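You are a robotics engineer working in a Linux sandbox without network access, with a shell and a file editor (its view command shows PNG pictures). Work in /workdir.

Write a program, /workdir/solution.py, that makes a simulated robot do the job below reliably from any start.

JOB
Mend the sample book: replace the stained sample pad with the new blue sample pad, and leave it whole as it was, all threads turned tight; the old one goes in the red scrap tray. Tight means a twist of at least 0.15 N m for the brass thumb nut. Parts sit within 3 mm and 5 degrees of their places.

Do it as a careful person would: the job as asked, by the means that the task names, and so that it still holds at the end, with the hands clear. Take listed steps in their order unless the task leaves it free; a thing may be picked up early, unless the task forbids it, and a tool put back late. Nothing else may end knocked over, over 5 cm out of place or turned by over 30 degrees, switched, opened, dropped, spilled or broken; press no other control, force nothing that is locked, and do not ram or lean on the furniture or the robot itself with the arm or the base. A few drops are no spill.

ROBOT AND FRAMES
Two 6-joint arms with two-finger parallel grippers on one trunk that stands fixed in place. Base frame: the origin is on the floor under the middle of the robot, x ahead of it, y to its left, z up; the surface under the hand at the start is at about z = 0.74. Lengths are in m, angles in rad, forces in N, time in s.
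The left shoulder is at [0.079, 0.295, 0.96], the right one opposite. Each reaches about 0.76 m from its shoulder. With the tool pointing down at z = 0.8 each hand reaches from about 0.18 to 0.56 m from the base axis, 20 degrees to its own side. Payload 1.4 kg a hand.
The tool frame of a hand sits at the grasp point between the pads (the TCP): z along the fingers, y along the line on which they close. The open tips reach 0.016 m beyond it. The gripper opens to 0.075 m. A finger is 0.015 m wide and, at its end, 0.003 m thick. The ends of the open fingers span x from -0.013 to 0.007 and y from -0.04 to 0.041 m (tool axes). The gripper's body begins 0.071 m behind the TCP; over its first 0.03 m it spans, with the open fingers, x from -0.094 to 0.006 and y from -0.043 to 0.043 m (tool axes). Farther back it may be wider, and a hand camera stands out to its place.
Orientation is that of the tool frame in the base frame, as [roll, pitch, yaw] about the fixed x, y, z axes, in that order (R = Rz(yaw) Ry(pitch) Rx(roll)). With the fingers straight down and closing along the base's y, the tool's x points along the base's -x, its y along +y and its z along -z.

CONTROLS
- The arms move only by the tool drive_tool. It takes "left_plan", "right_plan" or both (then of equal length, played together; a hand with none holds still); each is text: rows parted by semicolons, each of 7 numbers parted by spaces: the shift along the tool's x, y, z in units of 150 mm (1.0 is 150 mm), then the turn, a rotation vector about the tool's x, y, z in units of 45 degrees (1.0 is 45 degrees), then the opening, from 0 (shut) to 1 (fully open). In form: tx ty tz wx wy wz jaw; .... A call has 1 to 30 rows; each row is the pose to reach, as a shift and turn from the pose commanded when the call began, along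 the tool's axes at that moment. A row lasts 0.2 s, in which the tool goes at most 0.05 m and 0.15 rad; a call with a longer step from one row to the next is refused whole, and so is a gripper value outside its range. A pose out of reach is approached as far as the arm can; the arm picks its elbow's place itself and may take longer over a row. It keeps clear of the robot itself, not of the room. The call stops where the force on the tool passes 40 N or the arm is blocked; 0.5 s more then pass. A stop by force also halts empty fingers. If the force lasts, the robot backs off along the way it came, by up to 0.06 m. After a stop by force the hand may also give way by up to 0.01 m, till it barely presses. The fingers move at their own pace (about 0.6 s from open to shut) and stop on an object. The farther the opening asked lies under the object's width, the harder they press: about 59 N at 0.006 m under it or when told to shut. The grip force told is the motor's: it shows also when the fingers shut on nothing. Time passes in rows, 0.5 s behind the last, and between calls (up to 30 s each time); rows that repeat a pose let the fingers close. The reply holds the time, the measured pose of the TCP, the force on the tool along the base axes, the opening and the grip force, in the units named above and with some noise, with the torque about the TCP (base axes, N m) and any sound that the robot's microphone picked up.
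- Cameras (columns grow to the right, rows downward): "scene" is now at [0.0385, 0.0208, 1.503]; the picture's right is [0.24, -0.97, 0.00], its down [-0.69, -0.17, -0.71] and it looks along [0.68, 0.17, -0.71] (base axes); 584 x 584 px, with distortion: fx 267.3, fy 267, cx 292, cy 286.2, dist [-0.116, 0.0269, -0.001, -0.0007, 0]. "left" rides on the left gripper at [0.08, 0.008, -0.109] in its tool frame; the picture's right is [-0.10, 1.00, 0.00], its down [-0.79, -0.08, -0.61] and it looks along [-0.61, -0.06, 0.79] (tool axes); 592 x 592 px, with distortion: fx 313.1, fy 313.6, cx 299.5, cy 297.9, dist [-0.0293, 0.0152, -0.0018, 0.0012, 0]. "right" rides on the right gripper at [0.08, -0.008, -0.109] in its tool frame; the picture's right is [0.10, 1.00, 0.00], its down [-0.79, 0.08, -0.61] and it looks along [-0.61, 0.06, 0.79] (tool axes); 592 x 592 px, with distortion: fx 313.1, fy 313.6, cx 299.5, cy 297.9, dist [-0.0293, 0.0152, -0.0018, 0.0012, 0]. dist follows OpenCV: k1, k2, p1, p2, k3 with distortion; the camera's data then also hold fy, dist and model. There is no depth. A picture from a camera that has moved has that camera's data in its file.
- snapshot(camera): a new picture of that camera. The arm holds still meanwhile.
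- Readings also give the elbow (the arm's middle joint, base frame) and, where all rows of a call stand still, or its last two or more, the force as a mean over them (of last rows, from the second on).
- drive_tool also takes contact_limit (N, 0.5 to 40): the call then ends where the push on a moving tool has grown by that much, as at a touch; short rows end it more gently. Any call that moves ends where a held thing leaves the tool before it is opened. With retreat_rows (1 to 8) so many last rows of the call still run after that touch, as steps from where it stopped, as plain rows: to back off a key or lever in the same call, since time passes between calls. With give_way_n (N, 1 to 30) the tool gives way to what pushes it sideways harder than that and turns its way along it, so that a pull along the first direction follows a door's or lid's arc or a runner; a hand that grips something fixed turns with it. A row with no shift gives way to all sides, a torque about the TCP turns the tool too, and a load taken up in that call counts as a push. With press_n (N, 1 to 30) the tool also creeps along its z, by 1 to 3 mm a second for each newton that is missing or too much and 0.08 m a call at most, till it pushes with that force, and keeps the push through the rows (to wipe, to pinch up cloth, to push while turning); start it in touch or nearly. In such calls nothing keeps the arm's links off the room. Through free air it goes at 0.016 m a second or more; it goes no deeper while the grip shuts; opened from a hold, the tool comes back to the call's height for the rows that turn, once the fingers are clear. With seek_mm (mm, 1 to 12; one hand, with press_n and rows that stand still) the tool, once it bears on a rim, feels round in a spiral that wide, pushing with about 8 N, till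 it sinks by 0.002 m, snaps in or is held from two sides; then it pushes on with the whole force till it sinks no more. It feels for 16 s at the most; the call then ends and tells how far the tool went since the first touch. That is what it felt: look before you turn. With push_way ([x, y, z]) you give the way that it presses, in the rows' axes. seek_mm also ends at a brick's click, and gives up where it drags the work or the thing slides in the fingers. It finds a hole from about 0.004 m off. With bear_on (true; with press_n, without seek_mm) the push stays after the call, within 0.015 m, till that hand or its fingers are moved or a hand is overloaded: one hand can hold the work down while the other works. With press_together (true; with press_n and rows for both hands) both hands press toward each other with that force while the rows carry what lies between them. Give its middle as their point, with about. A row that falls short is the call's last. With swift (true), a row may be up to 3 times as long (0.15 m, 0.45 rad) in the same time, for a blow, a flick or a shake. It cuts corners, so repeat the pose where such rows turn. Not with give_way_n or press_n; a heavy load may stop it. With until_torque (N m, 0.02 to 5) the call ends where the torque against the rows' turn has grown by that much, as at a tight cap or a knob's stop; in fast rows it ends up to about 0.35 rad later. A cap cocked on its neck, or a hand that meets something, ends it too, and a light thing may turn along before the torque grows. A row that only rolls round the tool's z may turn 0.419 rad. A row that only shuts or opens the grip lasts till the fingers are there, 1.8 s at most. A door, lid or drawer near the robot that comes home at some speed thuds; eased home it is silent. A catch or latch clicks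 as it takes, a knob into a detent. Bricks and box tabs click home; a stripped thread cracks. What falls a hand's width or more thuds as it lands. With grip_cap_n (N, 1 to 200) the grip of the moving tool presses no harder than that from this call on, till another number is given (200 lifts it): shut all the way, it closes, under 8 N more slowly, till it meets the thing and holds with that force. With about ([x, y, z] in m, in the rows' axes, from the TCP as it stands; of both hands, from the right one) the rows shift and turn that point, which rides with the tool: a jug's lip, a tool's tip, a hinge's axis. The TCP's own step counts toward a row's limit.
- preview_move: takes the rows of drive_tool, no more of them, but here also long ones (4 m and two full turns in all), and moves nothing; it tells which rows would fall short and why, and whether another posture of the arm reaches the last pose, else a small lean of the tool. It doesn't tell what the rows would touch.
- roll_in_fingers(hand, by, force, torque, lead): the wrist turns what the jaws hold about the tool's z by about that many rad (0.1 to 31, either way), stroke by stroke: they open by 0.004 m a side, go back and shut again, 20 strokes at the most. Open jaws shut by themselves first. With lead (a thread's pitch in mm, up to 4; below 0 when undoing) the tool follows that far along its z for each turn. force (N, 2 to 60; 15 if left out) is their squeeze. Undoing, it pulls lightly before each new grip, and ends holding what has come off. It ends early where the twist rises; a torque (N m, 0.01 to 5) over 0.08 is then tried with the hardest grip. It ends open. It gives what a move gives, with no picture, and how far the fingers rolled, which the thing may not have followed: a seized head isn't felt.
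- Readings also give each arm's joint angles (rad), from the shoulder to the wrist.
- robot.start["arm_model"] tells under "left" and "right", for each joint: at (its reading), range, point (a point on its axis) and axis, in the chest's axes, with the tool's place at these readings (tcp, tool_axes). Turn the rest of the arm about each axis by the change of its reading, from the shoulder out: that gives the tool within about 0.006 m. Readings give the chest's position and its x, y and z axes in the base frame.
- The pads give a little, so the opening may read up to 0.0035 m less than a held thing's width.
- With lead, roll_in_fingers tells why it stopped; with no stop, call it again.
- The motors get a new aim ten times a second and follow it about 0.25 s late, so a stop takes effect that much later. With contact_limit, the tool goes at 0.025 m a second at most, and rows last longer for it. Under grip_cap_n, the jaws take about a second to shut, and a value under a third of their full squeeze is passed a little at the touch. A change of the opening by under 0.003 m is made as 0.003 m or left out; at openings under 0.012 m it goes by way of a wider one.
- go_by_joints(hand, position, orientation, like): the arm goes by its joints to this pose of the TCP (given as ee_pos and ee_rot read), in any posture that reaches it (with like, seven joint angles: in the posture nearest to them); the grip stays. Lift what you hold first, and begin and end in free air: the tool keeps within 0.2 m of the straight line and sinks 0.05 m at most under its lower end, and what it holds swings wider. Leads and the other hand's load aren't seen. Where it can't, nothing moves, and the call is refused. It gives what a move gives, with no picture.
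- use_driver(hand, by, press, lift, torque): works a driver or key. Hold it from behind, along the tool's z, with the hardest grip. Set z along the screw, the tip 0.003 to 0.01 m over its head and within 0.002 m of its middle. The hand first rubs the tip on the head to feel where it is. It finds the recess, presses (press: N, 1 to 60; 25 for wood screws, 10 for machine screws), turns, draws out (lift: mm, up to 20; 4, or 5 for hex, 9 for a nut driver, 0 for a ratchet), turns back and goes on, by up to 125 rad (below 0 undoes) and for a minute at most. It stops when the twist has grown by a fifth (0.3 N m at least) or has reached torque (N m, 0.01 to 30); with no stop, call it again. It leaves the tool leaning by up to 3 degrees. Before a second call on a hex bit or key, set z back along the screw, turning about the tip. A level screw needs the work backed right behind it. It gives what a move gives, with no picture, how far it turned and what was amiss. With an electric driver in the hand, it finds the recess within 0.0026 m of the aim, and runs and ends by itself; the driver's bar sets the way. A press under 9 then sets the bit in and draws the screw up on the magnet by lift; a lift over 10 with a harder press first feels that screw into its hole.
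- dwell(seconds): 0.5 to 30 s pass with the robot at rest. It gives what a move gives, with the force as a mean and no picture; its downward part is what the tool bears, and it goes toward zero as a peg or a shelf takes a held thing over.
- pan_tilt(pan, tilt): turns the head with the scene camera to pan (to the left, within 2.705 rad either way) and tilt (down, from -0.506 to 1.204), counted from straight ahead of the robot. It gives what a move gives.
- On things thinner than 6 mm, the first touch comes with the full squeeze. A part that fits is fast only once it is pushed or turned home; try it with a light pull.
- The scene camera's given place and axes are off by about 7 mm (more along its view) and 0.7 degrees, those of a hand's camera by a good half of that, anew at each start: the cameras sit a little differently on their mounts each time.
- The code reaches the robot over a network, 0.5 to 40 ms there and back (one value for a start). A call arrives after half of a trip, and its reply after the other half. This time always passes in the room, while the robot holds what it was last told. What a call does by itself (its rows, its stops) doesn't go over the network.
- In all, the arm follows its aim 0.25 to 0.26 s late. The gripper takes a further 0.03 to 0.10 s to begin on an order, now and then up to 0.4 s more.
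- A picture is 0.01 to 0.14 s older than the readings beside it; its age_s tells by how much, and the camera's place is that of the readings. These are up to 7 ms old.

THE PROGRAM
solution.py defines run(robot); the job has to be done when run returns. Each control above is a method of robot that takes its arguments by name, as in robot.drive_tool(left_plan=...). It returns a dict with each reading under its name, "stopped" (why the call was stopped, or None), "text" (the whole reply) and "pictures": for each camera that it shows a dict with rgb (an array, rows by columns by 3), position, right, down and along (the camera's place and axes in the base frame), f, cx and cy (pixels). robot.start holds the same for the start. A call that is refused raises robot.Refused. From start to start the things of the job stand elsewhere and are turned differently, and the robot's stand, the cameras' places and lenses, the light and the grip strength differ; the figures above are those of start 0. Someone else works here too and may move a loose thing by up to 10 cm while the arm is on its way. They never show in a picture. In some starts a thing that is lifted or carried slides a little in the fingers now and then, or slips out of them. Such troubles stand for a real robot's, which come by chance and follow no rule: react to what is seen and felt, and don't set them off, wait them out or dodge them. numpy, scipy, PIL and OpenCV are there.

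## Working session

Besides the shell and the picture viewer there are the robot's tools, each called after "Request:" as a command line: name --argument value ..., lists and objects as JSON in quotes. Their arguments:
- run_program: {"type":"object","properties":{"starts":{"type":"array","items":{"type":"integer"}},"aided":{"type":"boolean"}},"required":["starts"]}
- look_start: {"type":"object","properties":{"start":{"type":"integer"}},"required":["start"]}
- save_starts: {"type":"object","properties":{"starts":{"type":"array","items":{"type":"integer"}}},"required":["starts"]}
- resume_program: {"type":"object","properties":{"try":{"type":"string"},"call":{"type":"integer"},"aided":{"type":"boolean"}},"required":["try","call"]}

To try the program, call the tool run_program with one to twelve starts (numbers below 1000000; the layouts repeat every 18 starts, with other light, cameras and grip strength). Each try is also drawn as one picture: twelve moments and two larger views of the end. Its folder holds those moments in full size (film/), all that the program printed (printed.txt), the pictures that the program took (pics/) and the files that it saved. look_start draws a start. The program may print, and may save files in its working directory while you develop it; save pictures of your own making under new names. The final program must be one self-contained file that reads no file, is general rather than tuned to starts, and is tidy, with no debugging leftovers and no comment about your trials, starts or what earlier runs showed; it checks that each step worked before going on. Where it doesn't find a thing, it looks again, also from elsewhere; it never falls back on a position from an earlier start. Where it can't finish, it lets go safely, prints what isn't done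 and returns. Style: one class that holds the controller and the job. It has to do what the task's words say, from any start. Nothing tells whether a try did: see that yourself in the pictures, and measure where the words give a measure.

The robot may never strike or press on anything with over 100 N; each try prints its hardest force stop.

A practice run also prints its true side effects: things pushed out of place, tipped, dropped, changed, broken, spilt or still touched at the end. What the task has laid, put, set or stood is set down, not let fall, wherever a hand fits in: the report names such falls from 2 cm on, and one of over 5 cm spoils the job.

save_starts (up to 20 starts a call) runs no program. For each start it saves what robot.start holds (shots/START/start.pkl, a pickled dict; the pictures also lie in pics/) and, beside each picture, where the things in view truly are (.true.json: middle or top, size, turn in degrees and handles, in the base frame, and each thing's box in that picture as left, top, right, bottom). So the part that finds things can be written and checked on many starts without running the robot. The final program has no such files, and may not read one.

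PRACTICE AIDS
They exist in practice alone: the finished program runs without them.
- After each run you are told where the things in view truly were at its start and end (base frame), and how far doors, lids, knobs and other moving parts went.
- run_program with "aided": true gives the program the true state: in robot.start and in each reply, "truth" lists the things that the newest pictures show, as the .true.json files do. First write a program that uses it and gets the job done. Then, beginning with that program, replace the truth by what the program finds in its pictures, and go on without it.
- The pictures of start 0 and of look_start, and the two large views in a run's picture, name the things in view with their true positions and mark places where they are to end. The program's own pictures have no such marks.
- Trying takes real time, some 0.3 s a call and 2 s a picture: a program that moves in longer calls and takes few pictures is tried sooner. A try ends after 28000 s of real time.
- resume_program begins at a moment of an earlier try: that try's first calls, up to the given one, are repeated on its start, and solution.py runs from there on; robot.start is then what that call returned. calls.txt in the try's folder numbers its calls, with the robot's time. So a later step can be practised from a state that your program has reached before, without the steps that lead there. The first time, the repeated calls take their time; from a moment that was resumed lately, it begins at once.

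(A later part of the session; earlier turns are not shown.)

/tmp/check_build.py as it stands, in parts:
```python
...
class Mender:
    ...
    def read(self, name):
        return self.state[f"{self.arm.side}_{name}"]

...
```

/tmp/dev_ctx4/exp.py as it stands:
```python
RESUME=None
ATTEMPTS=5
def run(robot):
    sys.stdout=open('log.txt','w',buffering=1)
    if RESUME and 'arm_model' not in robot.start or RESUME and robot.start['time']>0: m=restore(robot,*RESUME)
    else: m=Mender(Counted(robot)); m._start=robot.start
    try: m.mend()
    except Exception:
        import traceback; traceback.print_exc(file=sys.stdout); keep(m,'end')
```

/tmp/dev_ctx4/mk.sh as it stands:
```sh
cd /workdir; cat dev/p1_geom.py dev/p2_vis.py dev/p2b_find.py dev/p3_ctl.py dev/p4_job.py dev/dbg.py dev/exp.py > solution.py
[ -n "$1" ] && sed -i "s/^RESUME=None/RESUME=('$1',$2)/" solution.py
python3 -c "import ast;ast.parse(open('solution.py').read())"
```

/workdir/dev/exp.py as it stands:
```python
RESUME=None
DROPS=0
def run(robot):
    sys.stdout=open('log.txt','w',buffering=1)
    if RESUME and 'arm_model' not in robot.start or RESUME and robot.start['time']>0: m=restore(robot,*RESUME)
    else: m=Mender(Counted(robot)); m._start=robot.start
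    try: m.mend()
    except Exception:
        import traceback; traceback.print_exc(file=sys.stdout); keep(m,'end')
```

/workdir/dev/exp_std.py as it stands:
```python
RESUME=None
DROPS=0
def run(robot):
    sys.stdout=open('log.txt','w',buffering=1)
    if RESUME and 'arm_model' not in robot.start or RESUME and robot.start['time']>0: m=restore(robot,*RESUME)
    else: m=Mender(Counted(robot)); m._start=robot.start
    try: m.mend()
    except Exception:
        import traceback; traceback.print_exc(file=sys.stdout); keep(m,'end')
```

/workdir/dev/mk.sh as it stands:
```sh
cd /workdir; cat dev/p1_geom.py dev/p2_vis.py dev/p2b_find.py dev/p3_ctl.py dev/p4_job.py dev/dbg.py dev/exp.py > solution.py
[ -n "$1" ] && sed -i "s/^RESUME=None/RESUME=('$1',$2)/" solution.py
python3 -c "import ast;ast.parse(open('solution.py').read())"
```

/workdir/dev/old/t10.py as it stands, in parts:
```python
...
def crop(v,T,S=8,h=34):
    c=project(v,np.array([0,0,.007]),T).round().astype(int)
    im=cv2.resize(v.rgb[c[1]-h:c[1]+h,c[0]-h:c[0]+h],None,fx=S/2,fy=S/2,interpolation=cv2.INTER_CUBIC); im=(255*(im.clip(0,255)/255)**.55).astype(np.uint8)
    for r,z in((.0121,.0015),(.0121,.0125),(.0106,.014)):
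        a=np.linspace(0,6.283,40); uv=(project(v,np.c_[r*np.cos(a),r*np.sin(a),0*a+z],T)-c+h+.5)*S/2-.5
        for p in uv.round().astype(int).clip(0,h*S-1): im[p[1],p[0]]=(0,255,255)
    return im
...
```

Request:
run_program --starts '[402,403,404,405,406,407,408,409,410,411,412,413]'

```text
start 402: the program ran to its end; ended at 1615 s after 1105 calls; force stops 0; side effects: none; picture: runs/052_start402/film.png
truly, at the start (base frame, m): sample book middle [0.528, 0.142, 0.77], turned -105.0 degrees; red sample pad middle [0.528, 0.142, 0.754], turned -105.0 degrees; green sample pad middle [0.528, 0.142, 0.766], turned -105.0 degrees; blue sample pad middle [0.644, 0.435, 0.758], turned -6.0 degrees; front cover middle [0.528, 0.142, 0.788], turned -105.0 degrees; brass thumb nut middle [0.557, 0.186, 0.799], turned -105.0 degrees; brass thumb nut middle [0.53, 0.089, 0.799], turned -105.0 degrees; stained sample pad middle [0.528, 0.142, 0.778], turned -105.0 degrees; scrap tray top [0.638, -0.092, 0.744], turned -93.0 degrees; spare pad board middle [0.597, 0.353, 0.746], turned -105.0 degrees; red scrap tray middle [0.638, -0.092, 0.755], turned -93.0 degrees
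truly, at the end (base frame, m): sample book middle [0.524, 0.141, 0.77], turned -105.0 degrees; red sample pad middle [0.523, 0.141, 0.754], turned -105.0 degrees; green sample pad middle [0.523, 0.141, 0.766], turned -106.0 degrees; blue sample pad middle [0.523, 0.141, 0.778], turned -105.0 degrees; front cover middle [0.524, 0.141, 0.788], turned -106.0 degrees; brass thumb nut middle [0.552, 0.185, 0.799], turned 50.0 degrees; brass thumb nut middle [0.526, 0.088, 0.799], turned -4.0 degrees; stained sample pad middle [0.641, -0.121, 0.75], turned 41.0 degrees; scrap tray top [0.638, -0.092, 0.744], turned -93.0 degrees; spare pad board middle [0.597, 0.353, 0.746], turned -105.0 degrees
Setback: the stained pad slipped out of the fingers.
The sample book is mended.

start 403: the program ran to its end; ended at 1604 s after 1074 calls; force stops 0; side effects: none; picture: runs/052_start403/film.png
truly, at the start (base frame, m): sample book middle [0.495, 0.141, 0.77], turned -82.0 degrees; red sample pad middle [0.495, 0.141, 0.754], turned -82.0 degrees; green sample pad middle [0.495, 0.141, 0.766], turned -82.0 degrees; blue sample pad middle [0.545, 0.324, 0.758], turned 98.0 degrees; front cover middle [0.495, 0.141, 0.788], turned -82.0 degrees; brass thumb nut middle [0.504, 0.193, 0.799], turned -82.0 degrees; brass thumb nut middle [0.518, 0.094, 0.799], turned -82.0 degrees; stained sample pad middle [0.495, 0.141, 0.778], turned -82.0 degrees; scrap tray top [0.534, -0.18, 0.744], turned -115.0 degrees; red scrap tray middle [0.534, -0.18, 0.755], turned -115.0 degrees; spare pad board middle [0.53, 0.372, 0.746], turned -76.0 degrees
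truly, at the end (base frame, m): sample book middle [0.491, 0.139, 0.77], turned -83.0 degrees; red sample pad middle [0.491, 0.138, 0.754], turned -82.0 degrees; green sample pad middle [0.491, 0.138, 0.766], turned -82.0 degrees; blue sample pad middle [0.492, 0.138, 0.778], turned -82.0 degrees; front cover middle [0.492, 0.139, 0.788], turned -83.0 degrees; brass thumb nut middle [0.501, 0.19, 0.799], turned 69.0 degrees; brass thumb nut middle [0.514, 0.091, 0.799], turned 21.0 degrees; stained sample pad middle [0.537, -0.179, 0.75], turned 65.0 degrees; scrap tray top [0.534, -0.18, 0.744], turned -115.0 degrees; spare pad board middle [0.531, 0.372, 0.746], turned -76.0 degrees; red scrap tray middle [0.534, -0.18, 0.755], turned -115.0 degrees
Setback: the stained pad slipped out of the fingers.
The sample book is mended.

start 404: the program ran to its end; ended at 1603 s after 1111 calls; force stops 0; side effects: none; picture: runs/052_start404/film.png
truly, at the start (base frame, m): sample book middle [0.512, 0.101, 0.77], turned -96.0 degrees; red sample pad middle [0.512, 0.101, 0.754], turned -96.0 degrees; green sample pad middle [0.512, 0.101, 0.766], turned -96.0 degrees; blue sample pad middle [0.657, 0.252, 0.758], turned -91.0 degrees; front cover middle [0.512, 0.101, 0.788], turned -96.0 degrees; brass thumb nut middle [0.533, 0.149, 0.799], turned -96.0 degrees; brass thumb nut middle [0.522, 0.05, 0.799], turned -96.0 degrees; stained sample pad middle [0.512, 0.101, 0.778], turned -96.0 degrees; red scrap tray middle [0.591, -0.194, 0.755], turned -62.0 degrees; spare pad board middle [0.642, 0.236, 0.746], turned -90.0 degrees
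truly, at the end (base frame, m): sample book middle [0.509, 0.099, 0.77], turned -96.0 degrees; red sample pad middle [0.51, 0.1, 0.754], turned -96.0 degrees; green sample pad middle [0.509, 0.1, 0.766], turned -96.0 degrees; blue sample pad middle [0.51, 0.099, 0.778], turned -96.0 degrees; front cover middle [0.51, 0.1, 0.788], turned -96.0 degrees; brass thumb nut middle [0.531, 0.147, 0.799], turned 65.0 degrees; brass thumb nut middle [0.52, 0.048, 0.799], turned 4.0 degrees; stained sample pad middle [0.57, -0.209, 0.75], turned -62.0 degrees; scrap tray top [0.591, -0.194, 0.744], turned -62.0 degrees; red scrap tray middle [0.591, -0.194, 0.755], turned -62.0 degrees; spare pad board middle [0.642, 0.236, 0.746], turned -90.0 degrees
The sample book is mended.

start 405: the program ran to its end; ended at 1649 s after 1163 calls; force stops 0; side effects: none; picture: runs/052_start405/film.png
truly, at the start (base frame, m): sample book middle [0.557, 0.114, 0.77], turned -125.0 degrees; red sample pad middle [0.557, 0.114, 0.754], turned -125.0 degrees; green sample pad middle [0.557, 0.114, 0.766], turned -125.0 degrees; blue sample pad middle [0.494, 0.287, 0.758], turned -83.0 degrees; front cover middle [0.557, 0.114, 0.788], turned -125.0 degrees; brass thumb nut middle [0.599, 0.145, 0.799], turned -125.0 degrees; brass thumb nut middle [0.542, 0.063, 0.799], turned -125.0 degrees; stained sample pad middle [0.557, 0.114, 0.778], turned -125.0 degrees; scrap tray top [0.499, -0.152, 0.744], turned -117.0 degrees; red scrap tray middle [0.499, -0.152, 0.755], turned -117.0 degrees; spare pad board middle [0.484, 0.386, 0.746], turned -90.0 degrees
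truly, at the end (base frame, m): sample book middle [0.554, 0.111, 0.77], turned -125.0 degrees; red sample pad middle [0.553, 0.112, 0.754], turned -125.0 degrees; green sample pad middle [0.553, 0.111, 0.766], turned -125.0 degrees; blue sample pad middle [0.554, 0.112, 0.778], turned -126.0 degrees; front cover middle [0.553, 0.111, 0.788], turned -125.0 degrees; brass thumb nut middle [0.596, 0.143, 0.799], turned 42.0 degrees; brass thumb nut middle [0.538, 0.061, 0.799], turned -32.0 degrees; stained sample pad middle [0.498, -0.154, 0.75], turned 63.0 degrees; scrap tray top [0.499, -0.152, 0.744], turned -117.0 degrees; spare pad board middle [0.484, 0.386, 0.746], turned -90.0 degrees; red scrap tray middle [0.499, -0.152, 0.755], turned -117.0 degrees
The sample book is mended.

start 406: the program ran to its end; ended at 1678 s after 1155 calls; force stops 0; side effects: none; picture: runs/052_start406/film.png
truly, at the start (base frame, m): sample book middle [0.421, 0.186, 0.77], turned -100.0 degrees; red sample pad middle [0.421, 0.186, 0.754], turned -100.0 degrees; green sample pad middle [0.421, 0.186, 0.766], turned -100.0 degrees; blue sample pad middle [0.588, 0.508, 0.758], turned -109.0 degrees; front cover middle [0.421, 0.186, 0.788], turned -100.0 degrees; brass thumb nut middle [0.446, 0.233, 0.799], turned -100.0 degrees; brass thumb nut middle [0.428, 0.134, 0.799], turned -100.0 degrees; stained sample pad middle [0.421, 0.186, 0.778], turned -100.0 degrees; scrap tray top [0.481, -0.068, 0.744], turned -100.0 degrees; red scrap tray middle [0.481, -0.068, 0.755], turned -100.0 degrees; spare pad board middle [0.569, 0.511, 0.746], turned -92.0 degrees
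truly, at the end (base frame, m): sample book middle [0.419, 0.187, 0.77], turned -100.0 degrees; red sample pad middle [0.419, 0.187, 0.754], turned -100.0 degrees; green sample pad middle [0.419, 0.187, 0.766], turned -100.0 degrees; blue sample pad middle [0.419, 0.186, 0.778], turned -100.0 degrees; front cover middle [0.419, 0.187, 0.788], turned -100.0 degrees; brass thumb nut middle [0.444, 0.233, 0.799], turned 10.0 degrees; brass thumb nut middle [0.426, 0.135, 0.799], turned -1.0 degrees; stained sample pad middle [0.483, -0.067, 0.75], turned -100.0 degrees; scrap tray top [0.481, -0.068, 0.744], turned -100.0 degrees; spare pad board middle [0.567, 0.511, 0.746], turned -92.0 degrees; red scrap tray middle [0.481, -0.068, 0.755], turned -100.0 degrees
The sample book is mended.

start 407: the program ran to its end; ended at 1618 s after 1122 calls; force stops 0; side effects: none; picture: runs/052_start407/film.png
truly, at the start (base frame, m): sample book middle [0.524, 0.238, 0.77], turned -43.0 degrees; red sample pad middle [0.524, 0.238, 0.754], turned -43.0 degrees; green sample pad middle [0.524, 0.238, 0.766], turned -43.0 degrees; blue sample pad middle [0.523, 0.393, 0.758], turned -29.0 degrees; front cover middle [0.524, 0.238, 0.788], turned -43.0 degrees; brass thumb nut middle [0.498, 0.284, 0.799], turned -43.0 degrees; brass thumb nut middle [0.571, 0.216, 0.799], turned -43.0 degrees; stained sample pad middle [0.524, 0.238, 0.778], turned -43.0 degrees; scrap tray top [0.484, -0.058, 0.744], turned -84.0 degrees; red scrap tray middle [0.484, -0.058, 0.755], turned -84.0 degrees; spare pad board middle [0.512, 0.429, 0.746], turned -89.0 degrees
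truly, at the end (base frame, m): sample book middle [0.521, 0.235, 0.77], turned -43.0 degrees; red sample pad middle [0.52, 0.235, 0.754], turned -43.0 degrees; green sample pad middle [0.521, 0.235, 0.766], turned -43.0 degrees; blue sample pad middle [0.521, 0.235, 0.778], turned -43.0 degrees; front cover middle [0.521, 0.235, 0.788], turned -43.0 degrees; brass thumb nut middle [0.495, 0.28, 0.799], turned -171.0 degrees; brass thumb nut middle [0.568, 0.212, 0.799], turned 10.0 degrees; stained sample pad middle [0.484, -0.058, 0.75], turned -84.0 degrees; scrap tray top [0.484, -0.058, 0.744], turned -84.0 degrees; spare pad board middle [0.512, 0.429, 0.746], turned -89.0 degrees; red scrap tray middle [0.484, -0.058, 0.755], turned -84.0 degrees
The sample book is mended.

start 408: the program ran to its end; ended at 1645 s after 1132 calls; force stops 0; side effects: none; picture: runs/052_start408/film.png
truly, at the start (base frame, m): sample book middle [0.505, 0.163, 0.77], turned -74.0 degrees; red sample pad middle [0.505, 0.163, 0.754], turned -74.0 degrees; green sample pad middle [0.505, 0.163, 0.766], turned -74.0 degrees; blue sample pad middle [0.599, 0.358, 0.758], turned -93.0 degrees; front cover middle [0.505, 0.163, 0.788], turned -74.0 degrees; brass thumb nut middle [0.506, 0.216, 0.799], turned -74.0 degrees; brass thumb nut middle [0.535, 0.12, 0.799], turned -74.0 degrees; stained sample pad middle [0.505, 0.163, 0.778], turned -74.0 degrees; scrap tray top [0.556, -0.128, 0.744], turned -93.0 degrees; red scrap tray middle [0.556, -0.128, 0.755], turned -93.0 degrees; spare pad board middle [0.547, 0.38, 0.746], turned -82.0 degrees
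truly, at the end (base frame, m): sample book middle [0.502, 0.161, 0.77], turned -74.0 degrees; red sample pad middle [0.502, 0.161, 0.754], turned -74.0 degrees; green sample pad middle [0.502, 0.161, 0.766], turned -74.0 degrees; blue sample pad middle [0.502, 0.161, 0.778], turned -74.0 degrees; front cover middle [0.503, 0.161, 0.788], turned -74.0 degrees; brass thumb nut middle [0.504, 0.213, 0.799], turned 84.0 degrees; brass thumb nut middle [0.531, 0.117, 0.799], turned 27.0 degrees; stained sample pad middle [0.557, -0.133, 0.75], turned -93.0 degrees; scrap tray top [0.556, -0.128, 0.744], turned -93.0 degrees; spare pad board middle [0.547, 0.38, 0.746], turned -82.0 degrees; red scrap tray middle [0.556, -0.128, 0.755], turned -93.0 degrees
The sample book is mended.

start 409: the program ran to its end; ended at 1651 s after 1136 calls; force stops 0; side effects: none; picture: runs/052_start409/film.png
truly, at the start (base frame, m): sample book middle [0.522, 0.099, 0.77], turned -124.0 degrees; red sample pad middle [0.522, 0.099, 0.754], turned -124.0 degrees; green sample pad middle [0.522, 0.099, 0.766], turned -124.0 degrees; blue sample pad middle [0.645, 0.417, 0.758], turned -173.0 degrees; front cover middle [0.522, 0.099, 0.788], turned -124.0 degrees; brass thumb nut middle [0.563, 0.132, 0.799], turned -124.0 degrees; brass thumb nut middle [0.507, 0.049, 0.799], turned -124.0 degrees; stained sample pad middle [0.522, 0.099, 0.778], turned -124.0 degrees; scrap tray top [0.609, -0.151, 0.744], turned -65.0 degrees; red scrap tray middle [0.609, -0.151, 0.755], turned -65.0 degrees; spare pad board middle [0.59, 0.375, 0.746], turned -96.0 degrees
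truly, at the end (base frame, m): sample book middle [0.518, 0.099, 0.77], turned -125.0 degrees; red sample pad middle [0.518, 0.099, 0.754], turned -125.0 degrees; green sample pad middle [0.518, 0.099, 0.766], turned -125.0 degrees; blue sample pad middle [0.517, 0.098, 0.778], turned -125.0 degrees; front cover middle [0.518, 0.099, 0.788], turned -125.0 degrees; brass thumb nut middle [0.559, 0.131, 0.799], turned 42.0 degrees; brass thumb nut middle [0.502, 0.049, 0.799], turned -20.0 degrees; stained sample pad middle [0.615, -0.166, 0.75], turned -20.0 degrees; scrap tray top [0.609, -0.151, 0.744], turned -65.0 degrees; spare pad board middle [0.59, 0.375, 0.746], turned -96.0 degrees; red scrap tray middle [0.609, -0.151, 0.755], turned -65.0 degrees
The sample book is mended.

start 410: the program ran to its end; ended at 1690 s after 1153 calls; force stops 0; side effects: none; picture: runs/052_start410/film.png
truly, at the start (base frame, m): sample book middle [0.533, 0.109, 0.77], turned -67.0 degrees; red sample pad middle [0.533, 0.109, 0.754], turned -67.0 degrees; green sample pad middle [0.533, 0.109, 0.766], turned -67.0 degrees; blue sample pad middle [0.639, 0.277, 0.758], turned -135.0 degrees; front cover middle [0.533, 0.109, 0.788], turned -67.0 degrees; brass thumb nut middle [0.528, 0.161, 0.799], turned -67.0 degrees; brass thumb nut middle [0.567, 0.069, 0.799], turned -67.0 degrees; stained sample pad middle [0.533, 0.109, 0.778], turned -67.0 degrees; scrap tray top [0.602, -0.127, 0.744], turned -84.0 degrees; red scrap tray middle [0.602, -0.127, 0.755], turned -84.0 degrees; spare pad board middle [0.61, 0.372, 0.746], turned -79.0 degrees
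truly, at the end (base frame, m): sample book middle [0.532, 0.11, 0.77], turned -66.0 degrees; red sample pad middle [0.532, 0.11, 0.754], turned -66.0 degrees; green sample pad middle [0.532, 0.11, 0.766], turned -66.0 degrees; blue sample pad middle [0.532, 0.11, 0.778], turned -66.0 degrees; front cover middle [0.532, 0.11, 0.788], turned -66.0 degrees; brass thumb nut middle [0.526, 0.162, 0.799], turned 107.0 degrees; brass thumb nut middle [0.566, 0.07, 0.799], turned 40.0 degrees; stained sample pad middle [0.607, -0.159, 0.75], turned 51.0 degrees; scrap tray top [0.602, -0.127, 0.744], turned -84.0 degrees; spare pad board middle [0.61, 0.372, 0.746], turned -79.0 degrees; red scrap tray middle [0.602, -0.127, 0.755], turned -84.0 degrees
The sample book is mended.

start 411: the program ran to its end; ended at 1600 s after 1081 calls; force stops 0; side effects: none; picture: runs/052_start411/film.png
truly, at the start (base frame, m): sample book middle [0.47, 0.135, 0.77], turned -36.0 degrees; red sample pad middle [0.47, 0.135, 0.754], turned -36.0 degrees; green sample pad middle [0.47, 0.135, 0.766], turned -36.0 degrees; blue sample pad middle [0.561, 0.314, 0.758], turned 143.0 degrees; front cover middle [0.47, 0.135, 0.788], turned -36.0 degrees; brass thumb nut middle [0.44, 0.178, 0.799], turned -36.0 degrees; brass thumb nut middle [0.52, 0.118, 0.799], turned -36.0 degrees; stained sample pad middle [0.47, 0.135, 0.778], turned -36.0 degrees; scrap tray top [0.506, -0.126, 0.744], turned -64.0 degrees; spare pad board middle [0.542, 0.362, 0.746], turned -67.0 degrees; red scrap tray middle [0.506, -0.126, 0.755], turned -64.0 degrees; sample book leaflet middle [0.785, 0.185, 0.873], turned -89.0 degrees
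truly, at the end (base frame, m): sample book middle [0.466, 0.133, 0.77], turned -37.0 degrees; red sample pad middle [0.466, 0.133, 0.754], turned -37.0 degrees; green sample pad middle [0.467, 0.133, 0.766], turned -37.0 degrees; blue sample pad middle [0.466, 0.133, 0.778], turned -37.0 degrees; front cover middle [0.467, 0.133, 0.788], turned -37.0 degrees; brass thumb nut middle [0.436, 0.176, 0.799], turned 109.0 degrees; brass thumb nut middle [0.516, 0.115, 0.799], turned 74.0 degrees; stained sample pad middle [0.509, -0.125, 0.75], turned -64.0 degrees; scrap tray top [0.506, -0.126, 0.744], turned -64.0 degrees; spare pad board middle [0.542, 0.362, 0.746], turned -67.0 degrees; red scrap tray middle [0.506, -0.126, 0.755], turned -64.0 degrees
The sample book is mended.

start 412: the program ran to its end; ended at 1712 s after 1193 calls; force stops 0; side effects: none; picture: runs/052_start412/film.png
truly, at the start (base frame, m): sample book middle [0.511, 0.114, 0.77], turned -79.0 degrees; red sample pad middle [0.511, 0.114, 0.754], turned -79.0 degrees; green sample pad middle [0.511, 0.114, 0.766], turned -79.0 degrees; blue sample pad middle [0.67, 0.317, 0.758], turned 41.0 degrees; front cover middle [0.511, 0.114, 0.788], turned -79.0 degrees; brass thumb nut middle [0.517, 0.166, 0.799], turned -79.0 degrees; brass thumb nut middle [0.536, 0.068, 0.799], turned -79.0 degrees; stained sample pad middle [0.511, 0.114, 0.778], turned -79.0 degrees; scrap tray top [0.612, -0.145, 0.744], turned -72.0 degrees; spare pad board middle [0.635, 0.351, 0.746], turned -96.0 degrees; red scrap tray middle [0.612, -0.145, 0.755], turned -72.0 degrees
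truly, at the end (base frame, m): sample book middle [0.51, 0.112, 0.77], turned -78.0 degrees; red sample pad middle [0.509, 0.112, 0.754], turned -79.0 degrees; green sample pad middle [0.51, 0.112, 0.766], turned -79.0 degrees; blue sample pad middle [0.51, 0.111, 0.778], turned -79.0 degrees; front cover middle [0.51, 0.112, 0.788], turned -79.0 degrees; brass thumb nut middle [0.515, 0.164, 0.799], turned 82.0 degrees; brass thumb nut middle [0.535, 0.066, 0.799], turned 22.0 degrees; stained sample pad middle [0.619, -0.16, 0.75], turned -41.0 degrees; scrap tray top [0.612, -0.145, 0.744], turned -72.0 degrees; spare pad board middle [0.635, 0.351, 0.746], turned -96.0 degrees; red scrap tray middle [0.612, -0.145, 0.755], turned -72.0 degrees
The sample book is mended.

start 413: the program ran to its end; ended at 1727 s after 1207 calls; force stops 0; side effects: none; picture: runs/052_start413/film.png
truly, at the start (base frame, m): sample book middle [0.452, 0.178, 0.77], turned -92.0 degrees; red sample pad middle [0.452, 0.178, 0.754], turned -92.0 degrees; green sample pad middle [0.452, 0.178, 0.766], turned -92.0 degrees; blue sample pad middle [0.502, 0.372, 0.758], turned 69.0 degrees; front cover middle [0.452, 0.178, 0.788], turned -92.0 degrees; brass thumb nut middle [0.469, 0.227, 0.799], turned -92.0 degrees; brass thumb nut middle [0.466, 0.127, 0.799], turned -92.0 degrees; stained sample pad middle [0.452, 0.178, 0.778], turned -92.0 degrees; scrap tray top [0.499, -0.16, 0.744], turned -68.0 degrees; spare pad board middle [0.482, 0.385, 0.746], turned -110.0 degrees; red scrap tray middle [0.499, -0.16, 0.755], turned -68.0 degrees
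truly, at the end (base frame, m): sample book middle [0.449, 0.177, 0.77], turned -92.0 degrees; red sample pad middle [0.449, 0.178, 0.754], turned -92.0 degrees; green sample pad middle [0.449, 0.178, 0.766], turned -92.0 degrees; blue sample pad middle [0.45, 0.177, 0.778], turned -93.0 degrees; front cover middle [0.45, 0.177, 0.788], turned -92.0 degrees; brass thumb nut middle [0.467, 0.227, 0.799], turned 109.0 degrees; brass thumb nut middle [0.464, 0.127, 0.799], turned 11.0 degrees; stained sample pad middle [0.501, -0.163, 0.75], turned 112.0 degrees; scrap tray top [0.499, -0.16, 0.744], turned -68.0 degrees; spare pad board middle [0.482, 0.385, 0.746], turned -110.0 degrees; red scrap tray middle [0.499, -0.16, 0.755], turned -68.0 degrees
Setback: the stained pad slipped out of the fingers.
The sample book is mended.
```

```bash
cd /workdir; ls runs/052_start402/film; python3 - <<'E'
from PIL import Image, ImageDraw
import glob,re
im=Image.open('runs/052_start402/film.png'); print(im.size)
for f in sorted(glob.glob('runs/052_start402/film/*'))[-3:]: print(f,Image.open(f).size)
ends={}
for s in range(402,414):
    l=open(f'runs/052_start{s}/calls.txt').read().strip().split('\n')[-1].split()
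    ends[s]=(int(l[0]),float(l[1]))
print(ends)
s=open('dev/exp_check.py').read()
s=re.sub(r"ends=\{.*?\}; k=",f"ends={ends}; k=",s)
open('dev/exp_check.py','w').write(s)
E
```

```text
00_0s.png
01_58s.png
02_108s.png
03_175s.png
04_244s.png
05_393s.png
06_545s.png
07_794s.png
08_929s.png
09_1146s.png
10_1339s.png
11_1615s.png
(1280, 1000)
runs/052_start402/film/09_1146s.png (640, 400)
runs/052_start402/film/10_1339s.png (640, 400)
runs/052_start402/film/11_1615s.png (640, 400)
{402: (1105, 1614.7), 403: (1074, 1604.3), 404: (1111, 1603.2), 405: (1163, 1649.1), 406: (1155, 1677.8), 407: (1122, 1618.2), 408: (1132, 1645.1), 409: (1136, 1650.7), 410: (1153, 1689.7), 411: (1081, 1600.3), 412: (1193, 1711.9), 413: (1207, 1726.9)}
```

View /workdir/runs/052_start402/film.png

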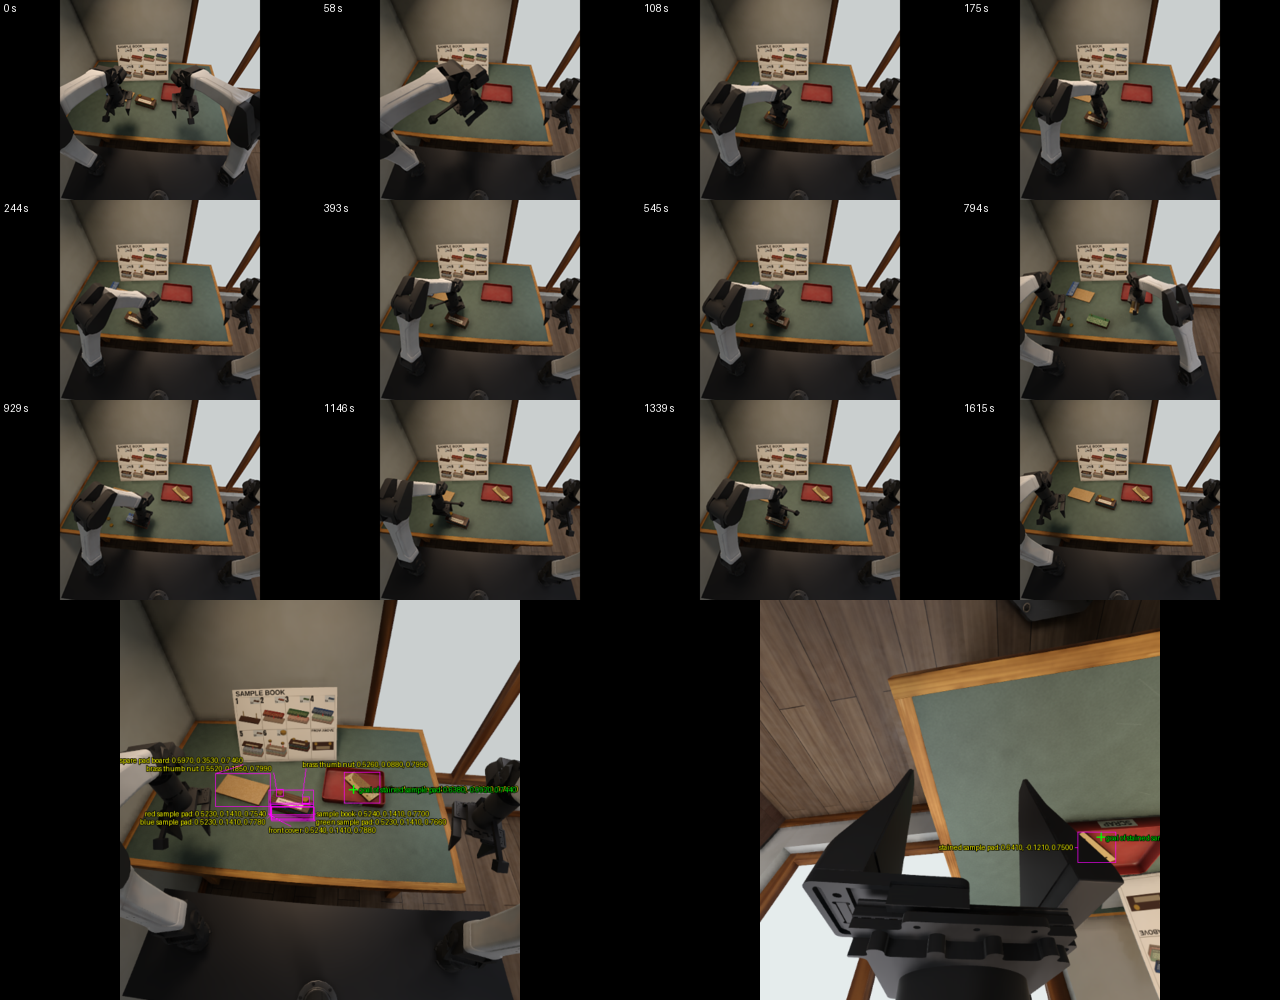

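Request:
save_starts --starts '[407,410,413]'

```text
shots/407: start.pkl, pics/000_scene.true.json, pics/000_right.true.json, pics/000_left.true.json
shots/410: start.pkl, pics/000_scene.true.json, pics/000_right.true.json, pics/000_left.true.json
shots/413: start.pkl, pics/000_scene.true.json, pics/000_right.true.json, pics/000_left.true.json
```

```bash
cd /workdir; python3 - <<'E'
from PIL import Image, ImageDraw
import glob
W=Image.new('RGB',(1680,1200))
for i,s in enumerate(range(402,414)):
    f=sorted(glob.glob(f'runs/052_start{s}/film/*'))[-1]
    im=Image.open(f).convert('RGB').crop((170,110,450,260)).resize((560,300),Image.LANCZOS)
    ImageDraw.Draw(im).text((5,5),str(s),fill=(255,255,0)); W.paste(im,(i%3*560,i//3*300))
W.save('/tmp/ends052.png')
E
```

```text
(no output)
```

View /tmp/ends052.png

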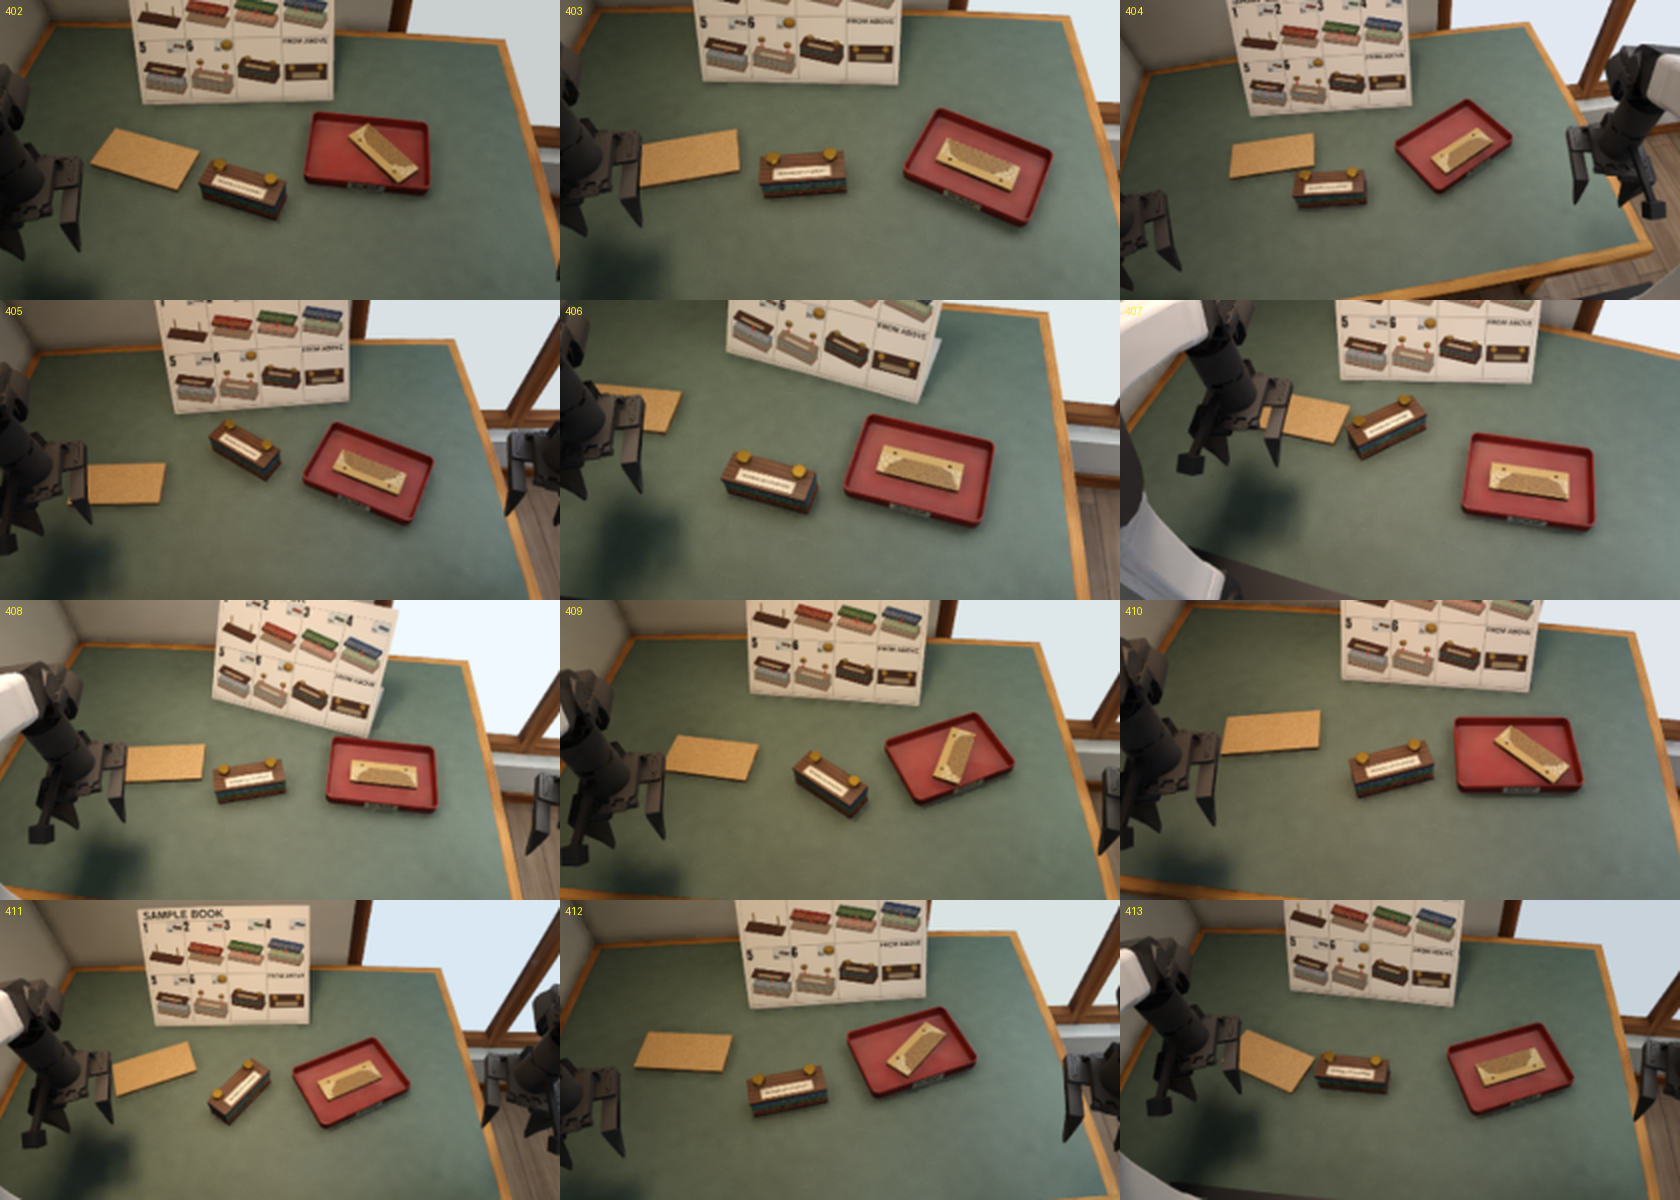

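```bash
cd /workdir; sed -n '/def calibrate_joints/,/def free_spots/p;/def book_grips/,/def take_off/p' solution.py; cp dev/exp_check.py dev/exp.py; sh dev/mk.sh; cp dev/exp_std.py dev/exp.py; for r in 037_start213 037_start214 037_start215; do awk '/CHECKPOINT return_book/{p=1} p' runs/$r/log.txt | cut -c1-170; grep -m1 "^   shut.*sampl" runs/$r/log.txt | cut -c1-170; done
```

```text
    def calibrate_joints(self, thing):
        """Look at a thing that lies on the table from several sides and solve for the joints' errors."""
        arm, sights, place = self.arm, [], levelled(thing.pose, TABLE)
        for side, pitch, distance in ((-1.4, 0, 0.06), (-0.7, 0.35, 0.09), (0, 0, 0.06), (0, 0.5, 0.06),
                                      (0.7, 0.35, 0.09), (1.4, 0, 0.06)):
            self.travel(self.viewpoint(thing, side, pitch, distance))
            view = self.hand_view()
            doubt = doubt_of(0.008, 0.005, 0.04, 0.06, (inv(place) @ view.hand)[:3, 3])
            fit = fit_edges(view, thing.pose, thing.shape, doubt)
            if fit.share > 0.45 and fit.count > 22:
                held = inv(fit.pose) @ view.hand
                noise = 4 * inv(fit.firmness) + doubt_of(0.0008, 0.0005, 0.004, 0.003, held[:3, 3])
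                sights.append((self.reading(), held, np.linalg.cholesky(inv(noise)).T))
        if len(sights) < 4:
            raise Setback(f"the {thing.name} wasn't seen well from all sides")

        def unpack(values):
            return values[:6], values[6:9], place @ upright((*values[9:11], 0), values[11])

        def misfit(values):
            errors, shift, pose = unpack(values)
            terms = [weight @ twist(inv(pose) @ self.corrected(read, errors, shift) @ inv(held))
                     for read, held, weight in sights]
            drift = (self.corrected(middle, errors, shift) - middle)[:3, 3]
            return np.concatenate(terms + [values / spread, drift / 0.003])

        middle = hand_pose(self.ahead(0, 0.35, 0.2), 0)
        spread = np.array([0.01, 0.015, 0.025, 0.05, 0.03, 0.08, 0.03, 0.03, 0.003, 0.03, 0.03, 0.1])
        solution = least_squares(misfit, np.zeros(12), x_scale=spread, loss="soft_l1", f_scale=2)
        if solution.cost > 150:
            raise Setback(f"the views of the {thing.name} don't agree")
        arm.errors, arm.shift, thing.pose = unpack(solution.x)
        arm.aim, arm.calibrated = self.corrected(arm.sent, arm.errors, arm.shift), True

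    # ------------------------------------------------------------ handling

    def free_spots(self, thing, near, yaws):
    def book_grips(self):
        """Grips on the book, each with the width that it takes: across it, or else on a bare post."""
        for grip in grips_on(self.book):
            yield grip, 2 * COVER[1]
        if self.cover not in self.stack:
            for heading, place in product(np.pi / 4 * np.array([2, -2, 1, -1, 3, -3, 0, 4]), POSTS):
                yield hand_pose(place + (0, 0, POST_TOP - 0.01 + TIP), heading), 0.006

    def slide_book(self, *route):
        """Slide the book along a route of poses, as far as the arm reaches."""
        book = self.book
        for short in np.arange(0, 0.045, 0.005):
            poses = route[:-1] + (self.nearer(route[-1], short),)
            grips = ((grip, width) for grip, width in self.book_grips()
                     if self.possible(book.pose @ grip, book, opening_for(width))
                     and all(self.reachable(pose @ grip) for pose in poses))
            grip, width = next(grips, (None, None))
            if grip is not None:
                break
        else:
            return self.rake(book)
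        self.close_on(book, grip, width, 40)
        grip = inv(levelled(book.pose, TABLE)) @ self.hand()
        self.move(*(raised(pose @ grip, 0.003) for pose in poses), step=0.008)
        self.settle(poses[-1] @ grip, (0.001, 0.001, 0.004))
        self.move(shifted(self.arm.aim, 0.7 * (self.hand() - self.arm.aim)[:3, 3]))
        book.pose = poses[-1]
        self.let_go()
        self.move(raised(self.arm.aim, 0.05), step=0.01)

    def draw_book_from(self, thing):
        """Slide the book away from a thing that lies right beside it or leans on it; False if it does neither."""
        book = levelled(self.book.pose, TABLE)
        middle = apply(inv(book) @ thing.pose, (0, 0, thing.size[2] / 2))[:2]
        way = np.r_[middle.clip(np.negative(COVER[:2]), COVER[:2]) - middle, 0]
        if not 0.003 < norm(way) < 0.04:
            return False
        self.slide_book(book @ frame((thing.size[1] + 0.023) * way / norm(way)))
        self.find(self.book)
        return True

    def book_is_at(self, pose, distance, angle):
        return apart(self.book.pose, pose) < distance and abs(wrap(yaw_of(self.book.pose) - yaw_of(pose))) < angle

    def choose_bench(self):
        """A place that the book can slide to, where it lies across the arm and the wrist turns freely over it."""
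        book, bearing = self.book, self.bearing(self.book.pose)
        near, body = self.ahead(np.clip(bearing, -0.45, -0.25), 0.34), points_in([corners_of(book)])
        across = np.pi / 2 * np.sign(wrap(yaw_of(book.pose) - bearing))

        def cost(bench):
            route = [shifted(book.pose, share * (bench - book.pose)[:3, 3]) for share in np.linspace(0.15, 1, 9)]
            points = np.vstack([apply(pose, body) for pose in route + [bench]])
            room = min([gap_to(other, points).min() for other in self.others(book)] + [0.02])
            return norm(bench[:3, 3] - near) - 5 * room

        spots = islice(self.free_spots(book, near, [self.bearing(frame(near)) + across]), 150)
        bench = min(spots, key=cost, default=frame(near))
        return upright(bench[:3, 3], self.bearing(bench) + across)

    def fetch_book(self):
        """See that the book lies on the bench."""
        self.use(self.left)
        for _ in range(5):
            self.find(self.book)
            if self.bench is None:
                self.home, self.bench = levelled(self.book.pose, TABLE), self.choose_bench()
            if self.book_is_at(self.bench, 0.025, 0.25):
                return
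            self.slide_book(upright(self.bench[:3, 3], yaw_of(self.book.pose)), self.bench)
        raise Setback("the book can't be brought within reach")

    def return_book(self):
        self.use(self.left)
        self.find(self.book)
        for _ in range(3):
            if not self.book_is_at(self.home, 0.003, 0.04):
                self.slide_book(upright((*self.book.pose[:2, 3], TABLE), yaw_of(self.home)), self.home)
                self.find(self.book)
        if not self.book_is_at(self.home, 0.045, 0.3):
            raise Setback("the book isn't back in its place")

    def take_off(self, part):
CHECKPOINT return_book  1105 t1626
 > find book 1105
   open t1630 [364.4 172.4 871.6] e [-0.3 -1.9 -3. ] 0.4 Fz -0.4 Tz 0.02 o 0.0749 0.1   front [366, 174, 788] -113 0 | sampl [365, 174, 770] -113 0
    fit275 book share 0.69 n 55 at [364.2 172.8 740.6] -113.6 moved [1.6 0.  0.6] [-0.6  0.  -1.6]
    fit276 book share 0.69 n 55 at [364.1 172.9 740.6] -113.5 moved [ 1.5 -0.   1. ] [-0.4 -0.4  0.1]
 > slide_book  1108
    fit277 book share 0.76 n 43 at [364.5 171.3 739.9] -113.8 moved [ 1.3  1.  -0.1] [-0.1 -0.3 -0.3]
    fit278 book share 0.78 n 40 at [365.4 172.6 739.9] -113.5 moved [-1.5  0.3 -0.1] [-0.  -0.4  0.3]
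    fit279 book share 0.80 n 41 at [365.2 172.5 739.8] -113.5 moved [ 0.1 -0.1 -0.2] [-0.  -0.4 -0. ]
   shut t1639 [365.  172.5 789.1] e [-0.9 -2.2  0.8] 0.0 Fz 0.5 Tz -0.03 o 0.0571 37.3   blue  [365, 174, 778] -113 0 | sampl [365, 174, 770] -113 0
   open t1652 [471.4 130.6 791.2] e [-1.3 -3.   0.7] -0.2 Fz -1.1 Tz -0.02 o 0.0749 0.0   blue  [467, 132, 778] -37 0 | sampl [467, 132, 770] -37 0
 > find book 1129
    fit280 book share 0.80 n 45 at [469.9 129.8 741.7] -37.5 moved [-2.1  1.1  1.7] [-0.3 -0.3  2.5]
    fit281 book share 0.79 n 45 at [469.9 129.8 741.7] -37.5 moved [ 0.4 -2.   1.7] [-0.3 -0.3 -0.2]
The sample book is mended.
   shut t85 [471.5 131.7 789.4] e [ 1.4 -0.6  2.6] -0.0 Fz 0.7 Tz -0.01 o 0.0571 38.8   stain [470, 135, 778] -36 0 | sampl [470, 135, 770] -36 0
CHECKPOINT return_book  1116 t1619
 > find book 1116
   open t1624 [377.3 169.9 869.2] e [ 1.7  0.  -2.8] 0.2 Fz -0.4 Tz 0.02 o 0.075 0.0   front [376, 169, 788] -116 0 | sampl [376, 169, 770] -116 0
    fit283 book share 0.62 n 50 at [375.7 168.6 740.8] -116.4 moved [1.1 0.7 0.8] [-0.4 -0.   3.6]
    fit284 book share 0.61 n 49 at [375.6 168.7 740.8] -116.3 moved [1.  0.4 3.8] [-0.2 -0.4 -0.2]
 > slide_book  1119
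    fit285 book share 0.73 n 41 at [375.7 168.2 740. ] -116.2 moved [0.3 0.2 0. ] [-0.  -0.   0.1]
    fit286 book share 0.79 n 39 at [375.7 168.4 740.4] -116.1 moved [-0.1 -0.2  0.4] [ 0.  -0.1  0.1]
   shut t1633 [375.7 168.7 789.1] e [ 2.  -0.  -0.9] 0.1 Fz -0.2 Tz -0.02 o 0.0573 39.6   blue  [376, 169, 778] -116 0 | sampl [376, 169, 770] -116 0
   open t1646 [512.6 110.4 789.5] e [-2.1 -3.5 -1. ] -0.2 Fz 0.1 Tz -0.04 o 0.075 0.0   blue  [508, 110, 778] -80 0 | sampl [507, 110, 770] -79 0
 > find book 1138
    fit287 book share 0.69 n 52 at [510.1 110.8 742.3] -79.1 moved [1.7 1.  2.3] [-0.3  0.   0.9]
    fit288 book share 0.68 n 52 at [510.1 110.8 742.3] -79.1 moved [ 1.  -3.   2.3] [-0.3  0.  -0.1]
 > slide_book  1140
    fit289 book share 0.81 n 46 at [509.6 107.1 741.9] -79.6 moved [ 3.5 -1.2  1.9] [-0.3 -0.3 -0.4]
    fit290 book share 0.77 n 38 at [509.1 109.6 742. ] -79.4 moved [-2.6 -0.   2. ] [ 0.  -0.1  0.2]
   shut t1662 [510.2 106.5 793.5] e [ 1.2  0.2 -2.8] 0.2 Fz -0.7 Tz 0.02 o 0.0573 39.5   blue  [508, 110, 778] -79 0 | sampl [508, 110, 770] -79 0
   open t1665 [512.1 108.4 791. ] e [-1.5 -0.6 -3.7] -0.2 Fz -0.7 Tz -0.01 o 0.075 0.1   blue  [509, 110, 778] -79 0 | sampl [509, 110, 770] -79 0
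 > find book 1156
    fit291 book share 0.70 n 53 at [511.8 110.2 742.4] -79.0 moved [-2.1 -0.7  2.4] [-0.1 -0.1  1. ]
    fit292 book share 0.70 n 53 at [511.8 110.2 742.4] -79.0 moved [ 1.8 -1.4  2.4] [-0.1 -0.   0. ]
The sample book is mended.
   shut t88 [512.7 112.6 788.9] e [0.3 1.7 1.8] 0.2 Fz 0.6 Tz -0.01 o 0.0573 39.4   stain [511, 114, 778] -79 0 | sampl [511, 114, 770] -79 0
CHECKPOINT return_book  1340 t1645
 > find book 1340
   open t1649 [391.8 185.9 867.7] e [ 1.8  0.2 -3.5] 0.0 Fz 0.2 Tz 0.05 o 0.075 0.0   front [392, 185, 788] -108 0 | sampl [392, 185, 770] -108 0
    fit257 book share 0.80 n 64 at [390.7 184.2 740.7] -109.3 moved [1.1 1.2 0.7] [-0.3 -0.3  2.7]
    fit258 book share 0.80 n 64 at [390.7 184.3 740.6] -109.2 moved [1.1 1.1 4.5] [ 0.2 -0.6 -0.4]
 > slide_book  1343
    fit259 book share 0.80 n 45 at [390.9 183.9 740.2] -109.0 moved [0.2 0.3 0.2] [-0.  -0.1  0.2]
    fit260 book share 0.85 n 39 at [390.7 183.5 740.5] -109.1 moved [ 0.5 -0.1  0.5] [ 0.  -0.1 -0. ]
   shut t1658 [391.5 183.9 789.7] e [1.  0.8 0.9] 0.0 Fz 2.5 Tz 0.05 o 0.0573 34.3   blue  [392, 185, 778] -108 0 | sampl [392, 185, 770] -108 0
   open t1664 [451.9 176.7 790.5] e [-2.9 -0.1  0. ] 0.1 Fz -0.1 Tz 0.03 o 0.075 0.0   blue  [449, 176, 778] -91 0 | sampl [449, 177, 770] -92 0
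 > find book 1356
    fit261 book share 0.80 n 62 at [449.1 177.4 741.2] -92.2 moved [-0.8  2.1  1.2] [-0.6 -0.3  3.8]
    fit262 book share 0.80 n 62 at [449.1 177.4 741.2] -92.2 moved [-0.5 -1.8  1.2] [-0.6 -0.3  0.1]
The sample book is mended.
   shut t86 [450.6 176.5 789.2] e [-0.2  0.5  1.3] 0.2 Fz -0.6 Tz 0.02 o 0.0573 34.4   stain [452, 178, 778] -92 0 | sampl [452, 178, 770] -92 0
```

Request:
resume_program --try "052_start413" --call 1207 --aided true

```text
start 413: the program ran to its end; ended at 1917 s after 153 calls; force stops 0; side effects: none; picture: runs/054_start413/film.png
truly, at the start (base frame, m): sample book middle [0.452, 0.178, 0.77], turned -92.0 degrees; red sample pad middle [0.452, 0.178, 0.754], turned -92.0 degrees; green sample pad middle [0.452, 0.178, 0.766], turned -92.0 degrees; blue sample pad middle [0.502, 0.372, 0.758], turned 69.0 degrees; front cover middle [0.452, 0.178, 0.788], turned -92.0 degrees; brass thumb nut middle [0.469, 0.227, 0.799], turned -92.0 degrees; brass thumb nut middle [0.466, 0.127, 0.799], turned -92.0 degrees; stained sample pad middle [0.452, 0.178, 0.778], turned -92.0 degrees; scrap tray top [0.499, -0.16, 0.744], turned -68.0 degrees; spare pad board middle [0.482, 0.385, 0.746], turned -110.0 degrees; red scrap tray middle [0.499, -0.16, 0.755], turned -68.0 degrees
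truly, at the end (base frame, m): sample book middle [0.378, 0.2, 0.77], turned -108.0 degrees; red sample pad middle [0.378, 0.2, 0.754], turned -108.0 degrees; green sample pad middle [0.378, 0.2, 0.766], turned -108.0 degrees; blue sample pad middle [0.379, 0.2, 0.778], turned -108.0 degrees; front cover middle [0.379, 0.199, 0.788], turned -108.0 degrees; brass thumb nut middle [0.409, 0.242, 0.799], turned 93.0 degrees; brass thumb nut middle [0.378, 0.147, 0.799], turned -3.0 degrees; stained sample pad middle [0.501, -0.163, 0.75], turned 112.0 degrees; scrap tray top [0.499, -0.16, 0.744], turned -68.0 degrees; spare pad board middle [0.482, 0.385, 0.746], turned -110.0 degrees; red scrap tray middle [0.499, -0.16, 0.755], turned -68.0 degrees; sample book leaflet middle [0.781, 0.173, 0.873], turned -94.0 degrees
```

Request:
resume_program --try "052_start410" --call 1153 --aided true

```text
start 410: the program ran to its end; ended at 1895 s after 169 calls; force stops 0; side effects: none; picture: runs/055_start410/film.png
truly, at the start (base frame, m): sample book middle [0.533, 0.109, 0.77], turned -67.0 degrees; red sample pad middle [0.533, 0.109, 0.754], turned -67.0 degrees; green sample pad middle [0.533, 0.109, 0.766], turned -67.0 degrees; blue sample pad middle [0.639, 0.277, 0.758], turned -135.0 degrees; front cover middle [0.533, 0.109, 0.788], turned -67.0 degrees; brass thumb nut middle [0.528, 0.161, 0.799], turned -67.0 degrees; brass thumb nut middle [0.567, 0.069, 0.799], turned -67.0 degrees; stained sample pad middle [0.533, 0.109, 0.778], turned -67.0 degrees; scrap tray top [0.602, -0.127, 0.744], turned -84.0 degrees; red scrap tray middle [0.602, -0.127, 0.755], turned -84.0 degrees; spare pad board middle [0.61, 0.372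, 0.746], turned -79.0 degrees
truly, at the end (base frame, m): sample book middle [0.376, 0.176, 0.77], turned -113.0 degrees; red sample pad middle [0.376, 0.177, 0.754], turned -113.0 degrees; green sample pad middle [0.376, 0.177, 0.766], turned -113.0 degrees; blue sample pad middle [0.376, 0.177, 0.778], turned -113.0 degrees; front cover middle [0.376, 0.176, 0.788], turned -113.0 degrees; brass thumb nut middle [0.41, 0.216, 0.799], turned 62.0 degrees; brass thumb nut middle [0.371, 0.124, 0.799], turned -7.0 degrees; stained sample pad middle [0.607, -0.159, 0.75], turned 51.0 degrees; scrap tray top [0.602, -0.127, 0.744], turned -84.0 degrees; spare pad board middle [0.61, 0.372, 0.746], turned -79.0 degrees; red scrap tray middle [0.602, -0.127, 0.755], turned -84.0 degrees
```

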